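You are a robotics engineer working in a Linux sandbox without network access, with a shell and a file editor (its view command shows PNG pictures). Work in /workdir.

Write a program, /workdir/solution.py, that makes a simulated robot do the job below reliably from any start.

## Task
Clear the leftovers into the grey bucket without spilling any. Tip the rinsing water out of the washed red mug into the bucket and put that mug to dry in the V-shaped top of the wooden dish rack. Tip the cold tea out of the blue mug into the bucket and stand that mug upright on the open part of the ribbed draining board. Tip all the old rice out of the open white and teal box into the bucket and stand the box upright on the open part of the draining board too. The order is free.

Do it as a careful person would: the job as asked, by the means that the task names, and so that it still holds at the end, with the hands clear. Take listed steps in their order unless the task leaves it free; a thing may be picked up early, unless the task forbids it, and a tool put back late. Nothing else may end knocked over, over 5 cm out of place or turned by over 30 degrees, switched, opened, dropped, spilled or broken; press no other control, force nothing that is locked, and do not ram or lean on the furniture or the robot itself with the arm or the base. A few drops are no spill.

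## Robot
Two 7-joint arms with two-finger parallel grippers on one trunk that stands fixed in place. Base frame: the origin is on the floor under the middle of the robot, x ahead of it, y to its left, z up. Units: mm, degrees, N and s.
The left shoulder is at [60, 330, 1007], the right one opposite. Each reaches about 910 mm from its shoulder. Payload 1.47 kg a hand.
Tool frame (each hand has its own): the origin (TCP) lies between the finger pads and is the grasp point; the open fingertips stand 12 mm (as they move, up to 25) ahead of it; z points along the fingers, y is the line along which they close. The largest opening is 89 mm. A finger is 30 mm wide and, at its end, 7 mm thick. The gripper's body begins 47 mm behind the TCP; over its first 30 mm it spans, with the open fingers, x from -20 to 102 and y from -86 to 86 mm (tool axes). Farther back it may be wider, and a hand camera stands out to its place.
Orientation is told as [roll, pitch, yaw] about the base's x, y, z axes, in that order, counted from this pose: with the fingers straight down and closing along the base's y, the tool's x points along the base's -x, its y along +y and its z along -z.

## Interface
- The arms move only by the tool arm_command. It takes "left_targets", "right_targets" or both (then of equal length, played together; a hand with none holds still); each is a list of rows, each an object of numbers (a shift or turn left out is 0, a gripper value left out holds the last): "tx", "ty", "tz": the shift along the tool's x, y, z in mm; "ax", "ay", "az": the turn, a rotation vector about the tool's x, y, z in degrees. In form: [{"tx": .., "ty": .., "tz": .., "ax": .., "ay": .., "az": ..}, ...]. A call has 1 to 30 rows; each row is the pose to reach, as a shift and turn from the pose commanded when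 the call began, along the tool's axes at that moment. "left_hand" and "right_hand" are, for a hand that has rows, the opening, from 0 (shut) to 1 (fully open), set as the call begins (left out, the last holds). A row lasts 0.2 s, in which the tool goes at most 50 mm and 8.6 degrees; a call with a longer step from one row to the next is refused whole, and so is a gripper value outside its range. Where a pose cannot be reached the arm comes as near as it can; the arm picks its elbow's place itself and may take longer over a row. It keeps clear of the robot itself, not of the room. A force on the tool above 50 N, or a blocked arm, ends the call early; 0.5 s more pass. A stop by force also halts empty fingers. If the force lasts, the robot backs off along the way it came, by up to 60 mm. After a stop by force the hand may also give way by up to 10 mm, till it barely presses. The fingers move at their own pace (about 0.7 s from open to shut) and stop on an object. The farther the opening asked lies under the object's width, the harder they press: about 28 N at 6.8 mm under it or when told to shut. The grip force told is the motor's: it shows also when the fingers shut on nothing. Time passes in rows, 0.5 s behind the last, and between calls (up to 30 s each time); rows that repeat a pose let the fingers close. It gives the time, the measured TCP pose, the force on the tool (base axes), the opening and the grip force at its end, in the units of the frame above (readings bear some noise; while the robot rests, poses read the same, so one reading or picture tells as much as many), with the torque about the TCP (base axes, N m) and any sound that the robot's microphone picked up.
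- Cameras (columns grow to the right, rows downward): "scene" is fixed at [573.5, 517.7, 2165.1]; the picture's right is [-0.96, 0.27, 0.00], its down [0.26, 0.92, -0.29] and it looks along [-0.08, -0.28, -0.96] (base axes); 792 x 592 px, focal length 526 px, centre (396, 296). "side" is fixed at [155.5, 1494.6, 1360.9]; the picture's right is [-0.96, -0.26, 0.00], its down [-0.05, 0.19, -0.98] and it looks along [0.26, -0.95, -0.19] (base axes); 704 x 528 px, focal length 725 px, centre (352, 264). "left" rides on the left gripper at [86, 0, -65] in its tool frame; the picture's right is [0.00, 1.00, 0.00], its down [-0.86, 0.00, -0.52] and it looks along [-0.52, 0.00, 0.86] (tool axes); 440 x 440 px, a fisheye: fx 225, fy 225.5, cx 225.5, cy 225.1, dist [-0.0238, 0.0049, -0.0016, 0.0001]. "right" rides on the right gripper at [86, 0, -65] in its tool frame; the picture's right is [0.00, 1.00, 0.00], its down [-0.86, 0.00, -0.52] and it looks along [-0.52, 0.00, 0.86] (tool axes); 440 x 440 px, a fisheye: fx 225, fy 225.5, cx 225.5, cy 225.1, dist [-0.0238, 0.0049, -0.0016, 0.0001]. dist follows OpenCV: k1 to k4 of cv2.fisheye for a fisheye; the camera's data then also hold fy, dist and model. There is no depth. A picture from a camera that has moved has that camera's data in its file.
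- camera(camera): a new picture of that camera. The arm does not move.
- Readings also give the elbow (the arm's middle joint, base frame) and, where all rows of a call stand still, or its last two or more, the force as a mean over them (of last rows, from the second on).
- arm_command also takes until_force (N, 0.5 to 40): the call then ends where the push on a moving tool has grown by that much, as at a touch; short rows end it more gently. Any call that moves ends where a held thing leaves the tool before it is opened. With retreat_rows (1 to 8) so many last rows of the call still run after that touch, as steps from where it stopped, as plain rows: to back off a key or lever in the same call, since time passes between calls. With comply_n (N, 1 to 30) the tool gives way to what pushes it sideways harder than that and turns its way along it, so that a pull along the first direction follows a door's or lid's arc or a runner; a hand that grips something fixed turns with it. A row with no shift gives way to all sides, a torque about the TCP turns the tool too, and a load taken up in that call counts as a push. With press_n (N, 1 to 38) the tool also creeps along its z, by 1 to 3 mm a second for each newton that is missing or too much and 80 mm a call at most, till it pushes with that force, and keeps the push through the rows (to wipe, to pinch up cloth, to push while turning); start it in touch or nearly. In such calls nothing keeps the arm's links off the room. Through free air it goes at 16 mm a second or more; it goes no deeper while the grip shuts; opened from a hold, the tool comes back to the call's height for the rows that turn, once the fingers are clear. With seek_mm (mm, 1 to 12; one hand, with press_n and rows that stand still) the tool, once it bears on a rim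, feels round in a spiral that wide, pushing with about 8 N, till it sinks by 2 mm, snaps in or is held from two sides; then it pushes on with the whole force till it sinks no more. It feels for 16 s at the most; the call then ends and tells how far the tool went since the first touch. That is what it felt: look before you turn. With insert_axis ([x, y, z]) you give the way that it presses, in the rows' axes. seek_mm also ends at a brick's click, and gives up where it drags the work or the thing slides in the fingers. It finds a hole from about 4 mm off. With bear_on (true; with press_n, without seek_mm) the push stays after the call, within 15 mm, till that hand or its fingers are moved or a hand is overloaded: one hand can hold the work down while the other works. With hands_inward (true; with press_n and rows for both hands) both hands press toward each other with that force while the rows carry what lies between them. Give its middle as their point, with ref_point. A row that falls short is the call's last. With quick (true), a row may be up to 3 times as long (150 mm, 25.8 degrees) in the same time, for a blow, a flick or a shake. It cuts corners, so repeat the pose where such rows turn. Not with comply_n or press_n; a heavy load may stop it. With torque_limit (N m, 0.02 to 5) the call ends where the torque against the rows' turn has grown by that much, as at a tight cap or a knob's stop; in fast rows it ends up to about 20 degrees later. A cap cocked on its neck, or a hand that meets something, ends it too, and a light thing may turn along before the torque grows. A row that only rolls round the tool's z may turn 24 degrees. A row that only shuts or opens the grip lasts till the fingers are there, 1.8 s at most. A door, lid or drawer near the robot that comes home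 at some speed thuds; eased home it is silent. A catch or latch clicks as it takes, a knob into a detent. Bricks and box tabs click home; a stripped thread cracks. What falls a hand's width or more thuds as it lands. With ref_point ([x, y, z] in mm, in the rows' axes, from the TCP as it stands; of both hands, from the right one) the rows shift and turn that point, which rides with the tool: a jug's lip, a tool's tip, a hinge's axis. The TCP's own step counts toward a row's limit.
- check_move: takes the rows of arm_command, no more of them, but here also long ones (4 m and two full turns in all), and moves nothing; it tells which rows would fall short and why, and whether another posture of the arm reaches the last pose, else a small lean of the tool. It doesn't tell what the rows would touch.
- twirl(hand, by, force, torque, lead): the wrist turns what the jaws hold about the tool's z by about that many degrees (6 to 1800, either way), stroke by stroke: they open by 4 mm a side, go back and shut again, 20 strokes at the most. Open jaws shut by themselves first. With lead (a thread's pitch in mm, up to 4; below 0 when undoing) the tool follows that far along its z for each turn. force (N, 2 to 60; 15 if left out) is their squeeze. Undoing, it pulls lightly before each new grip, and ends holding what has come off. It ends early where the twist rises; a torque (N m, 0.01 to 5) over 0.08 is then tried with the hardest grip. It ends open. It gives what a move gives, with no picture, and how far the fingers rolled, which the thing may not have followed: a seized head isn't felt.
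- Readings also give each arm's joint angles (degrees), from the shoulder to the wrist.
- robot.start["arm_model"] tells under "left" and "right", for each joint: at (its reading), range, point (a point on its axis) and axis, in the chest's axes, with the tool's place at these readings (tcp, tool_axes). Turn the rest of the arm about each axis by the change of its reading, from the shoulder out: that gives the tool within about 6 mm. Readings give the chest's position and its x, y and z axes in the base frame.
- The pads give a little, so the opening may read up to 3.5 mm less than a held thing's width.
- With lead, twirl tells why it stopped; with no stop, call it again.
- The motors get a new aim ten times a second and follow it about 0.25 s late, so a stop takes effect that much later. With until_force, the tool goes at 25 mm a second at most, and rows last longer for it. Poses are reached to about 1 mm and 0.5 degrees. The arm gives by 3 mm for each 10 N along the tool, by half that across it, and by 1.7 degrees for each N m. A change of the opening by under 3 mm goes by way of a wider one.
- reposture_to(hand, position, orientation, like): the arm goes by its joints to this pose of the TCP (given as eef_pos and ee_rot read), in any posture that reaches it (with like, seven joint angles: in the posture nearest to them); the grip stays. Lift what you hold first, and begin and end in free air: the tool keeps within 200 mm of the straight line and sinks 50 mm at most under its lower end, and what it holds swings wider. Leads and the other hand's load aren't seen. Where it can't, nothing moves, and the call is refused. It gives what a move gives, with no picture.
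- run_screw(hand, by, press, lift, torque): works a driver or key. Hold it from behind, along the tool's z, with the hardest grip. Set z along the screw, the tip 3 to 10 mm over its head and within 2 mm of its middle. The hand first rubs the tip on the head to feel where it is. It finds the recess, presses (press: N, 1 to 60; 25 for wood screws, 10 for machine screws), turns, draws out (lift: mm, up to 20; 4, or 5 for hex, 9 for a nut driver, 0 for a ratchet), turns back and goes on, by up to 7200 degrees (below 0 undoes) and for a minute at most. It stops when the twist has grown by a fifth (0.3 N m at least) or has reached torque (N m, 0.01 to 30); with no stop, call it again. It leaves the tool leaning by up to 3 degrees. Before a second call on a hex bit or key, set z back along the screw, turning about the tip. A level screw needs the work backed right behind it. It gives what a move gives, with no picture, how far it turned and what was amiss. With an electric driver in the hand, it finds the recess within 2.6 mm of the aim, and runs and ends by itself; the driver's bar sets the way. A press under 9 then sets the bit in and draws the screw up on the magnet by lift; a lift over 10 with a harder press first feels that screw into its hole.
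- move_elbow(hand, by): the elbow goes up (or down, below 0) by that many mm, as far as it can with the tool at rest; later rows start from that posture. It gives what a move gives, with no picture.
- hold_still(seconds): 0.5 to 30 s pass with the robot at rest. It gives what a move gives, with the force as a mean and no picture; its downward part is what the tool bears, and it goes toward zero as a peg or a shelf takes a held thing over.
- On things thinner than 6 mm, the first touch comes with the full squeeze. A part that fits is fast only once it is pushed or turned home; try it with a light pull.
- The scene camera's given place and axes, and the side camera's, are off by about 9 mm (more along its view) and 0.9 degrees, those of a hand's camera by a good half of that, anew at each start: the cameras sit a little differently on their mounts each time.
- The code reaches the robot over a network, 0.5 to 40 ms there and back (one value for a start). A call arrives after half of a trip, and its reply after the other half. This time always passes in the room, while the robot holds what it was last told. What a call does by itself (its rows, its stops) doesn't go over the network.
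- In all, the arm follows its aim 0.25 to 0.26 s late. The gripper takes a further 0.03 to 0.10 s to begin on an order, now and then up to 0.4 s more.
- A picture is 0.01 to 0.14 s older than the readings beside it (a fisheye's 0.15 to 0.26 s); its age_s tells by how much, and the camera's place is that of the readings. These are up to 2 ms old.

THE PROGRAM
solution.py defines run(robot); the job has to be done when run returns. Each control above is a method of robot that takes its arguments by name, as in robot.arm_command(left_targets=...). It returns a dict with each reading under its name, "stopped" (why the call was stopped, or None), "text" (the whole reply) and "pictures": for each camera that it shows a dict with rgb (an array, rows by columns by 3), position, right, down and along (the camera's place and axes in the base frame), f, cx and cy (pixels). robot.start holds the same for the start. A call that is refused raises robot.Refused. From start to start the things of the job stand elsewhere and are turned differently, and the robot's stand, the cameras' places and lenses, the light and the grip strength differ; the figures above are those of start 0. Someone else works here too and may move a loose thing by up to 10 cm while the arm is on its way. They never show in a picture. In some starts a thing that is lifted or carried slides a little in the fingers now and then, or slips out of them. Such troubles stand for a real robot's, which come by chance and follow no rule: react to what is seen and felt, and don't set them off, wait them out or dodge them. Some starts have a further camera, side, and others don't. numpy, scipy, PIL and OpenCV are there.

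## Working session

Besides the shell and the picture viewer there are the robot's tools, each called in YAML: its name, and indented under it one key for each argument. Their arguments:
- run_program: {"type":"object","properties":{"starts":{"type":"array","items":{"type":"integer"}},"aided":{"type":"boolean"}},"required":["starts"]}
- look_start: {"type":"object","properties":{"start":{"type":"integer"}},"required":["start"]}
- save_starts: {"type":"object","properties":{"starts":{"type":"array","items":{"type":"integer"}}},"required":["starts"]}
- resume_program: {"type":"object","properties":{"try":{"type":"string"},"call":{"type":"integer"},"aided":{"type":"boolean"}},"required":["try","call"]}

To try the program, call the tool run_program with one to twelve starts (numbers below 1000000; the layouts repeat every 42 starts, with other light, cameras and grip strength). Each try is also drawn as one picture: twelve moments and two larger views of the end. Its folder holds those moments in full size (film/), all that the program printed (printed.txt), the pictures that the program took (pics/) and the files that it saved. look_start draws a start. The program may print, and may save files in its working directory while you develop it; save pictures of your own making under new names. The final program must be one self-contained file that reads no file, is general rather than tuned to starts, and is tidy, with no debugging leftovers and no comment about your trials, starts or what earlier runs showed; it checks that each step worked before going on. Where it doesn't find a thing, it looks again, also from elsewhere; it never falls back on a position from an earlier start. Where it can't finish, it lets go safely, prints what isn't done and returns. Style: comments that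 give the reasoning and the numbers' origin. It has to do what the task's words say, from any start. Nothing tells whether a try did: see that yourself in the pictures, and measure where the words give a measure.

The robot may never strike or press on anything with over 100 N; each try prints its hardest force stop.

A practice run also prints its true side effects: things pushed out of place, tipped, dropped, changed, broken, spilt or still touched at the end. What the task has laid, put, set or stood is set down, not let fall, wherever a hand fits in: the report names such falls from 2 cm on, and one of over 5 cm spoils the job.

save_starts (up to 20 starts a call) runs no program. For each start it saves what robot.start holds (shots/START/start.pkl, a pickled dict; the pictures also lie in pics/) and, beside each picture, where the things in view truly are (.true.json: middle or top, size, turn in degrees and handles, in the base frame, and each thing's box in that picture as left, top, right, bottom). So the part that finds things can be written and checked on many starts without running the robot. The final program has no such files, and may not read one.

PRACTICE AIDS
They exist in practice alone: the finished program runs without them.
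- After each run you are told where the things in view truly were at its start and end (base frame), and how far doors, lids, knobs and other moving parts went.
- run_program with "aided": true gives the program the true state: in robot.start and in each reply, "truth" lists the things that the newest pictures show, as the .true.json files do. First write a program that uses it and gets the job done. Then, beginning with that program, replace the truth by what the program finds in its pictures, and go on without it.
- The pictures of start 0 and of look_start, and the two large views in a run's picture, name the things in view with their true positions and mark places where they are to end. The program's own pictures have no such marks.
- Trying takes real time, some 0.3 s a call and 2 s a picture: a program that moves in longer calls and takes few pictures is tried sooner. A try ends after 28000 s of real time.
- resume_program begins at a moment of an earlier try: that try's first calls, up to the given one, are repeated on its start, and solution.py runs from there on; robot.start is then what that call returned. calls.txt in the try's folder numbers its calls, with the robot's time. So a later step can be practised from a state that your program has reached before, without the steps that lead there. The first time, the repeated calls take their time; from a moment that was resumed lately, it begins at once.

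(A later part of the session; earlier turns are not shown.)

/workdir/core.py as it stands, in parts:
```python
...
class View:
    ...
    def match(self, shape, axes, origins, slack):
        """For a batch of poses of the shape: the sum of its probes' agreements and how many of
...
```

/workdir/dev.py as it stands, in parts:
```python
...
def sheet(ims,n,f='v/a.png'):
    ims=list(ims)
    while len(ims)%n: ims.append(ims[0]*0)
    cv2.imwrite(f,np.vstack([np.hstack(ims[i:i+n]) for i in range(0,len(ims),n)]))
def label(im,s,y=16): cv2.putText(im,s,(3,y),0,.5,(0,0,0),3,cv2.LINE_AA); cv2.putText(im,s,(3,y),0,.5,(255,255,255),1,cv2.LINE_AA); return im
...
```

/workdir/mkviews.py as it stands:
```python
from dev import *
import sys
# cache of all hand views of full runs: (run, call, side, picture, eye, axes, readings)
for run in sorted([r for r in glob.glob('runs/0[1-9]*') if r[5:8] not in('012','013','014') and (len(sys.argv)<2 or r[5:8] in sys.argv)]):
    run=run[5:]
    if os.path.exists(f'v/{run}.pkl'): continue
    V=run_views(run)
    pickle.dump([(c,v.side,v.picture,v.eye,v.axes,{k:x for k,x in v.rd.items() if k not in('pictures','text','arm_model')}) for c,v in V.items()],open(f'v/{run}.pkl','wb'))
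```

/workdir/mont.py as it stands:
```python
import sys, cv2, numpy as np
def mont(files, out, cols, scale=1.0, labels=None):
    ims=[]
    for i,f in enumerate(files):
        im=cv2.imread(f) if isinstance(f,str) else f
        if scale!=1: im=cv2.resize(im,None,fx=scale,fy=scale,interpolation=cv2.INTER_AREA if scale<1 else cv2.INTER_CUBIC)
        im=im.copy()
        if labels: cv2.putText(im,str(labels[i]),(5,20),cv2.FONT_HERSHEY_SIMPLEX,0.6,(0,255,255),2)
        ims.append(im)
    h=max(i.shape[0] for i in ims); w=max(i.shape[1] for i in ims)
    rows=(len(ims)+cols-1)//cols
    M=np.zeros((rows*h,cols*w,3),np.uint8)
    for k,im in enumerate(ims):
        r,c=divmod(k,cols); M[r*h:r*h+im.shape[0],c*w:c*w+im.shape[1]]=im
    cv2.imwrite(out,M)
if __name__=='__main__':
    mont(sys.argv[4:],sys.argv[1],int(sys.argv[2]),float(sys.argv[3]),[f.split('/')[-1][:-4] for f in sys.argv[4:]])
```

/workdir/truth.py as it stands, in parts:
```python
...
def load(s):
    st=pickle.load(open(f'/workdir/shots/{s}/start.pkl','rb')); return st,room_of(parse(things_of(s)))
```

View /workdir/v/a.png

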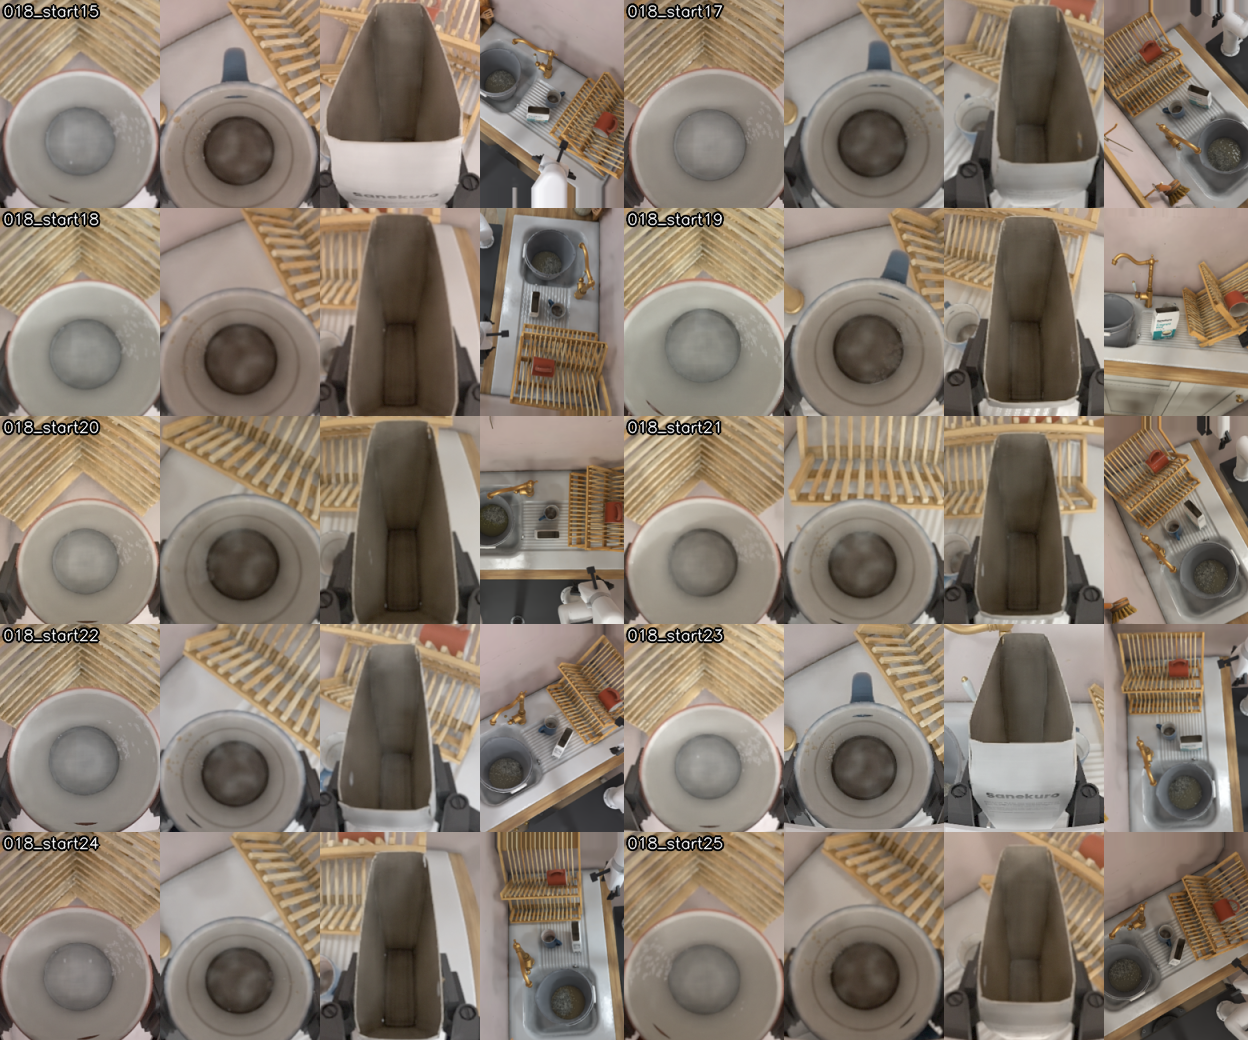

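```bash
cd /workdir && cat > x1.py <<'E'
from dev import *
import re
rows=[]
for run,name,box in (('018_start20','rice',(235,345,185,270)),('018_start24','rice',(235,345,185,270)),('018_start20','blue',(230,340,185,270))):
    log=pickle.load(open(f'runs/{run}/log.pkl','rb')); n=None; R=[]
    for l in open(f'runs/{run}/dev.txt'):
        m=re.match(r'(\d+) t\d+ plan (\w+)',l)
        if m: n=m[2]
        m=re.match(r'(\d+) t\d+ stage (to_bucket|tip|right|to_board)',l)
        if m and n==name:
            p=log[int(m[1])+2][2]['pictures']['left']; y0=box[0]+(20 if name=='rice' else -5); x=np.asarray(p['rgb'])[y0:y0+115,box[2]-8:box[3]+8,::-1].astype(float)
            R.append(label(cv2.resize((255*np.clip(x/np.percentile(x,97),0,1)**.7).astype(np.uint8),None,fx=3,fy=3,interpolation=cv2.INTER_CUBIC),run[4:]+' '+m[2]))
    rows+=R[-4:]
sheet(rows,4)
E
python3 x1.py
```

```text
(no output)
```

View /workdir/v/a.png

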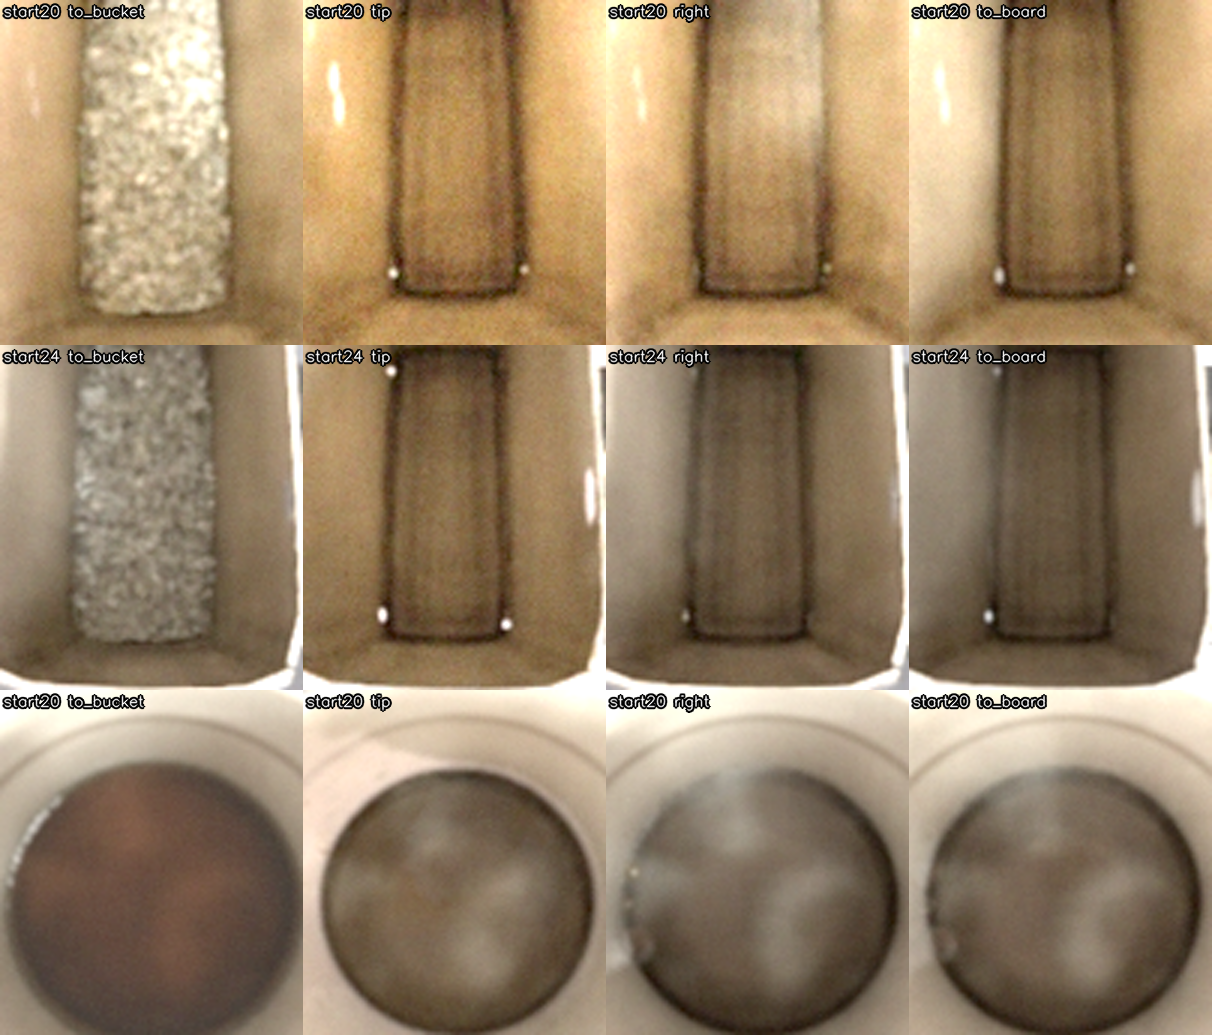

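```bash
cd /workdir; wc -l src/*.py build.py devrun.py; cat build.py; cat src/a_head.py; cat src/b_shapes.py
```

```text
   92 src/a_head.py
  229 src/b_shapes.py
  502 src/c_plan.py
  429 src/d_see.py
  133 src/e_act.py
  374 src/f_job.py
    6 build.py
   41 devrun.py
 1806 total
import sys,glob
parts=[open(f).read() for f in sorted(glob.glob('/workdir/src/[a-f]_*.py'))]
src=''.join(parts)
open('/workdir/core.py','w').write(src)
if len(sys.argv)>1:
    open('/workdir/solution.py','w').write(src+('' if sys.argv[1]=='final' else open(sys.argv[1]).read()))
import contextlib
import copy
from dataclasses import dataclass

import cv2
import numpy as np
from scipy.spatial.transform import Rotation

# Sizes of the things and of the kitchen (mm), measured in calibrated pictures.
COUNTER_Z = 904.0
MUG_RADIUS, MUG_HEIGHT = 39.0, 95.0
HANDLE_REACH, HANDLE_HEIGHT = 77.0, 55.0
BOX_LENGTH, BOX_WIDTH, BOX_HEIGHT = 115.0, 48.0, 170.0
BOX_FACES, BOX_MOUTH = (112.0, 45.0), (102.0, 34.0)     # between its edges as they show
BOX_MOUTH_NEAR = (109.0, 33.5)     # from near, the thin end flaps show too
BUCKET_RADIUS, BUCKET_RIM_Z = 133.0, 1002.0
SEAT = (6.0, 191.0)       # a mug's axis in the V: toward the lower wing, and over the worktop
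BOARD_MIDDLE, BOARD_HALF = np.array([243.0, -575.0]), np.array([125.0, 100.0])
WORKTOP_MIDDLE, WORKTOP_HALF = np.array([130.0, 125.0]), np.array([165.0, 115.0])
BASIN_MIDDLE, RACK_MIDDLE = (265.0, -265.0, 0.0), (310.0, -850.0, 0.0)

NOTE = lambda *a: None


def sind(a):
    return np.sin(np.radians(a))


def cosd(a):
    return np.cos(np.radians(a))


def wrap(a):
    return (a + 180.0) % 360.0 - 180.0


def level(angle):
    """Level unit vectors with these headings."""
    angle = np.asarray(angle, float)
    return np.stack([cosd(angle), sind(angle), np.zeros_like(angle)], -1)


def turn(axis, angle):
    """Rotation matrices about one unit axis, for any array of angles in degrees."""
    k = np.cross(np.eye(3), axis)
    angle = np.asarray(angle, float)[..., None, None]
    return np.eye(3) + sind(angle) * k + (1 - cosd(angle)) * (k @ k)


X, Y, Z = np.eye(3)


def tool_axes(pose):
    """A pose is [x, y, z, heading, lean, roll]. The fingers lean from straight down toward
    the heading; at roll 0 they close level, with the camera on top. So whatever is held
    stays upright while only the place and the heading change."""
    return turn(Z, pose[..., 3]) @ turn(Y, -pose[..., 4]) @ turn(X, 180.0) @ turn(Z, pose[..., 5])


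def rotate(axes, points):
    return (axes @ points[..., None])[..., 0]


def ring(radius, z, count):
    return radius * level(np.arange(count) * 360.0 / count) + z * Z


def mesh(*values):
    """Every combination of the values, one to a row."""
    return np.stack(np.meshgrid(*values, indexing="ij"), -1).reshape(-1, len(values)).astype(float)


@dataclass
class Place:
    """Where something stands: the middle of its foot and its heading."""
    x: float
    y: float
    yaw: float = 0.0
    z: float = COUNTER_Z

    @property
    def point(self):
        return np.array([self.x, self.y, self.z])

    def outward(self, points):
        return np.asarray(points, float) @ turn(Z, self.yaw).T + self.point

    def inward(self, points):
        return (points - self.point) @ turn(Z, self.yaw)

    def apart(self, other):
        return np.hypot(self.x - other.x, self.y - other.y)

# --------------------------------------------------------------------------------------
# The arm and the room as shapes
# --------------------------------------------------------------------------------------

# Balls that cover the right arm's links in the outline of the side pictures: link, place
# from the shoulder with all joints at zero, radius. The left arm is its mirror image.
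LINK_BALLS = np.array([
    (0, 0, 0, -180, 52), (0, 0, 0, -90, 52), (0, 0, 0, 0, 56), (0, 0, 55, 0, 52),
    (1, 0, 95, 0, 50), (1, 0, 95, 62, 48), (1, 0, 95, 125, 48), (1, 0, 50, 125, 50),
    (1, 0, 0, 130, 52), (2, 0, 0, 200, 48), (2, 25, 0, 250, 48), (2, 52, 0, 293, 52),
    (2, 52, -45, 293, 48), (3, 52, -88, 293, 48), (3, 14, -88, 335, 46), (3, -25, -86, 375, 48),
    (3, -25, -45, 375, 46), (3, -25, 0, 375, 50), (3, -25, 0, 440, 45), (4, -25, 0, 500, 45),
    (4, -25, -45, 560, 42), (4, -25, -60, 636, 45), (5, -25, 10, 636, 48), (5, -101, 0, 636, 52),
    (5, -101, 0, 700, 45)], float)
SHOULDER, UPPER_ARM, ELBOW, WRIST = 4, 9, 11, 19     # where these begin among the balls
# The same for the open hand in the tool frame: body, box on its back, camera and stalk,
# knuckles, and last the fingers.
HAND_BALLS = np.array(
    [(0, 0, -145, 44), (0, 18, -110, 40), (0, -18, -110, 40), (0, 28, -72, 28),
     (0, -28, -72, 28), (-42, 0, -97, 26), (86, 0, -65, 18), (58, 0, -90, 12)]
    + [(x, side * y, z, r) for x, y, z, r in
       ((0, 75, -68, 13), (0, 64, -48, 15), (0, 52, -25, 15), (8, 51, 2, 10), (-8, 51, 2, 10))
       for side in (1, -1)], float)
FINGER_BALLS = 6
CAMERA_PLACE = np.array([86.0, 0.0, -65.0])
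CAMERA_AXES = np.array([(0, -0.856, -0.517), (1, 0, 0), (0, -0.517, 0.856)])    # right, down, along

MUG_POINTS = np.vstack([ring(MUG_RADIUS, z, 8) for z in (0, MUG_HEIGHT / 2, MUG_HEIGHT)]
                       + [[(62, 0, 82), (HANDLE_REACH, 0, HANDLE_HEIGHT), (62, 0, 28)]])
BOX_POINTS = mesh([-0.5, 0, 0.5], [-0.5, 0.5], np.linspace(0, 1, 5)) * (BOX_LENGTH, BOX_WIDTH, BOX_HEIGHT)
TILT_TO_SPARE = 13.0


@dataclass
class Thing:
    name: str
    hand: str
    colour: str
    is_mug: bool
    to_rack: bool = False
    place: Place = None
    emptied: bool = False
    done: bool = False
    tries: int = 0
    clearings: int = 0
    better_places: np.ndarray = None

    @property
    def height(self):
        return MUG_HEIGHT if self.is_mug else BOX_HEIGHT

    @property
    def width(self):
        return 2 * MUG_RADIUS if self.is_mug else BOX_WIDTH

    @property
    def points(self):
        return MUG_POINTS if self.is_mug else BOX_POINTS

    @property
    def tilt(self):
        """Liquid is out once the wall slopes; rice needs its 35 degrees of repose on top of
        the 10 by which the box narrows. TILT_TO_SPARE comes on top of both."""
        return (99.0 if self.is_mug else 132.0) + TILT_TO_SPARE

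    @property
    def highest_hold(self):
        """Above this the pads have less than half their face on the upright wall."""
        return MUG_HEIGHT - 2 if self.is_mug else BOX_HEIGHT - 16

    def in_mouth(self, points):
        if self.is_mug:
            return np.hypot(points[..., 0], points[..., 1]) < MUG_RADIUS - 4
        return (2 * np.abs(points[..., :2]) < BOX_MOUTH_NEAR).all(-1)

    @property
    def home(self):
        """Middle and half size of the free surface on which the thing is expected."""
        return (BOARD_MIDDLE, BOARD_HALF) if self.to_rack else (WORKTOP_MIDDLE, WORKTOP_HALF)

    @property
    def stages(self):
        """A mug for the rack is always turned over above the bucket, as it may still drip."""
        if self.to_rack:
            return "take", "unseat", "lift", "to_bucket", "tip", "to_rack", "lay"
        return "take", "unseat", "lift", *(() if self.emptied else ("to_bucket", "tip", "right")), "to_board", "stand"


def block_distance(p, low, high):
    out = np.maximum(np.asarray(low, float) - p, p - np.asarray(high, float))
    return np.linalg.norm(np.maximum(out, 0), axis=-1) + np.minimum(out.max(-1), 0)


def corner_distance(a, b):
    return np.hypot(np.maximum(a, 0), np.maximum(b, 0)) + np.minimum(np.maximum(a, b), 0)


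def post_distance(p, x, y, radius, top):
    return corner_distance(np.hypot(p[..., 0] - x, p[..., 1] - y) - radius, p[..., 2] - top)


def rod_distance(p, a, b):
    a, along = np.asarray(a, float), np.subtract(b, a)
    share = np.clip((p - a) @ along / (along @ along), 0, 1)
    return np.linalg.norm(p - a - share[..., None] * along, axis=-1)


class Room:
    """What has been found so far, and how far any point is from it."""

    def __init__(self, things):
        self.things = things
        self.sink = self.bucket = self.rack = None

    def counter_distance(self, points):
        """The worktop is L-shaped; the sink's rim stands 9 mm above it."""
        p = self.sink.inward(points)
        return corner_distance(np.minimum(-55 - p[..., 0], 255 - p[..., 1]), p[..., 2] - 9)

    def rack_distance(self, points):
        """Seen along its V the rack is five boards, 24 mm thick: the near wing and its leg, the
        far wing and its leg, and the cup shelf. Their front ends differ a little."""
        p = self.rack.inward(points)
        boards = (((0, 124), (132, 235), -188), ((0, 135), (-130, 5), -188), ((0, 124), (-138, 277), -204),
                  ((0, 135), (128, 5), -204), ((95, 35), (178, 77), -182))
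        return np.min([corner_distance(rod_distance(p[..., 1:], a, b) - 12, np.maximum(front - p[..., 0], p[..., 0] - 208))
                       for a, b, front in boards], 0)

    def thing_distance(self, thing, points):
        p = thing.place.inward(points)
        if not thing.is_mug:
            return block_distance(p, (-BOX_LENGTH / 2, -BOX_WIDTH / 2, 0),
                                  (BOX_LENGTH / 2, BOX_WIDTH / 2, BOX_HEIGHT))
        return np.minimum(post_distance(p, 0, 0, MUG_RADIUS, MUG_HEIGHT),
                          block_distance(p, (0, -7, 20), (HANDLE_REACH, 7, 88)))

    def distance(self, points, skip=()):
        """To all but the worktop and what is named in skip."""
        p = self.sink.inward(points)
        found = [
            548 - p[..., 0], p[..., 1] + 1045,                          # the two walls
            block_distance(p, (440, -330, 400), (560, 900, 1000)),      # utensils on the wall
            post_distance(p, 428, -478, 24, 310),                       # tap: column,
            post_distance(p, 430, -408, 36, 168),                       # lever
            rod_distance(p, (428, -478, 285), (377, -305, 297)) - 33,   # and swan neck
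            post_distance(p, 445, 78, 78, 250),                         # crock of utensils,
            rod_distance(p, (460, 50, 130), (480, -55, 225)) - 48,      # with spatulas leaning out
            post_distance(p, 470, 175, 32, 215),                        # pepper mill
            post_distance(p, 383, 255, 48, 230),                        # washing-up liquid
            post_distance(p, 286, 310, 42, 180),                        # soap
            block_distance(p, (485, 0, 0), (560, 900, 330)),            # chopping board
            block_distance(p, (350, 305, 0), (560, 900, 290)),          # spray bottle and roll
            block_distance(p, (20, 350, 0), (560, 900, 80)),            # dishes
            post_distance(points, -140, 0, 45, 1500),                   # the robot's own mast
            block_distance(points, (-170, -110, 1430), (20, 110, 1600)),  # and head
            post_distance(points, self.bucket.x, self.bucket.y, BUCKET_RADIUS + 14, BUCKET_RIM_Z)]
        if "rack" not in skip:
            found.append(self.rack_distance(points))
        found += [self.thing_distance(thing, points) for thing in self.things
                  if thing.place is not None and thing.name not in skip]
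        return np.min(found, 0)


class Arm:
    """Kinematics from robot.start["arm_model"], for many postures (in degrees) at once."""

    def __init__(self, start, hand):
        model = start["arm_model"][hand]
        chest, axes = np.array(start["chest position"]), np.array(start["chest axes"])
        self.low, self.high = np.array(model["range"], float).T
        self.pivots = np.array(model["point"]) @ axes + chest
        self.axes = np.array(model["axis"]) @ axes
        self.axes /= np.linalg.norm(self.axes, axis=1, keepdims=True)
        self.tcp = np.array(model["tcp"]) @ axes + chest
        self.tool = (np.array(model["tool_axes"]) @ axes).T
        # Keep the model as it is with all joints at zero, where the balls are given.
        tcp, tool, pivots, axes, _ = self.forward(-np.array([model["at"]]))
        self.tcp, self.tool, self.pivots, self.axes = tcp[0], tool[0], pivots[0], axes[0]
        self.shoulder = self.pivots[0]
        self.links = self.shoulder + LINK_BALLS[:, 1:4] * (1, -1 if hand == "left" else 1, 1)

    def forward(self, q):
        frame, shift = np.tile(np.eye(3), (len(q), 1, 1)), np.zeros((len(q), 3))
        pivots, axes, frames = [], [], []
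        for pivot, axis, angle in zip(self.pivots, self.axes, q.T):
            pivots.append(frame @ pivot + shift)
            axes.append(frame @ axis)
            frame = frame @ turn(axis, angle)
            shift = pivots[-1] - frame @ pivot
            frames.append((frame, shift))
        return (frame @ self.tcp + shift, frame @ self.tool,
                np.stack(pivots, 1), np.stack(axes, 1), frames)

    def solve(self, q, pose, rounds):
        """Least joint motion toward the poses, which is how the arm itself follows rows.
        Gives the postures, the miss in mm and how far each is from being singular."""
        goal = tool_axes(pose)
        for count in range(rounds + 1):
            tcp, tool, pivots, axes, _ = self.forward(q)
            twist = Rotation.from_matrix(goal @ tool.transpose(0, 2, 1)).as_rotvec()
            # A radian counts as much as 300 mm, the length of a link.
            error = np.hstack([(pose[:, :3] - tcp) / 300, twist])
            size = np.linalg.norm(error, axis=1, keepdims=True)
            jacobian = np.concatenate([np.cross(axes, tcp[:, None] - pivots) / 300, axes], 2)
            gram = jacobian.transpose(0, 2, 1) @ jacobian
            if count == rounds:
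                return q, size[:, 0] * 300, np.sqrt(np.abs(np.linalg.eigvalsh(gram)[:, 0]))
            error = error / np.maximum(size / 0.5, 1)
            step = jacobian @ np.linalg.solve(gram + 4e-4 * np.eye(6), error[..., None])
            q = np.clip(q + np.degrees(step[..., 0]), self.low, self.high)

    def droop(self, q):
        """By how many mm the elbow rises for each degree that the joints move while the tool
        stays. The arm likes its elbow high and gives up a posture with a droop of over 1.2."""
        tcp, _, pivots, axes, frames = self.forward(q)
        frame, shift = frames[2]
        rise = np.cross(axes, (frame @ self.links[ELBOW] + shift)[:, None] - pivots)[..., 2]
        jacobian = np.concatenate([np.cross(axes, tcp[:, None] - pivots) / 300, axes], 2)
        idle = np.linalg.svd(jacobian)[0][..., -1]
        return np.radians(np.abs((rise * idle)[:, :3].sum(1)))

    def balls(self, q):
        """Centres and radii of the balls of the links and of the hand, and the tool's pose."""
        tcp, tool, _, _, frames = self.forward(q)
        links = np.stack([frames[link][0] @ ball + frames[link][1]
                          for link, ball in zip(LINK_BALLS[:, 0].astype(int), self.links)], 1)
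        hand = HAND_BALLS[:, :3] @ tool.transpose(0, 2, 1) + tcp[:, None]
        return np.concatenate([links, hand], 1), np.r_[LINK_BALLS[:, 4], HAND_BALLS[:, 3]], tcp, tool
```

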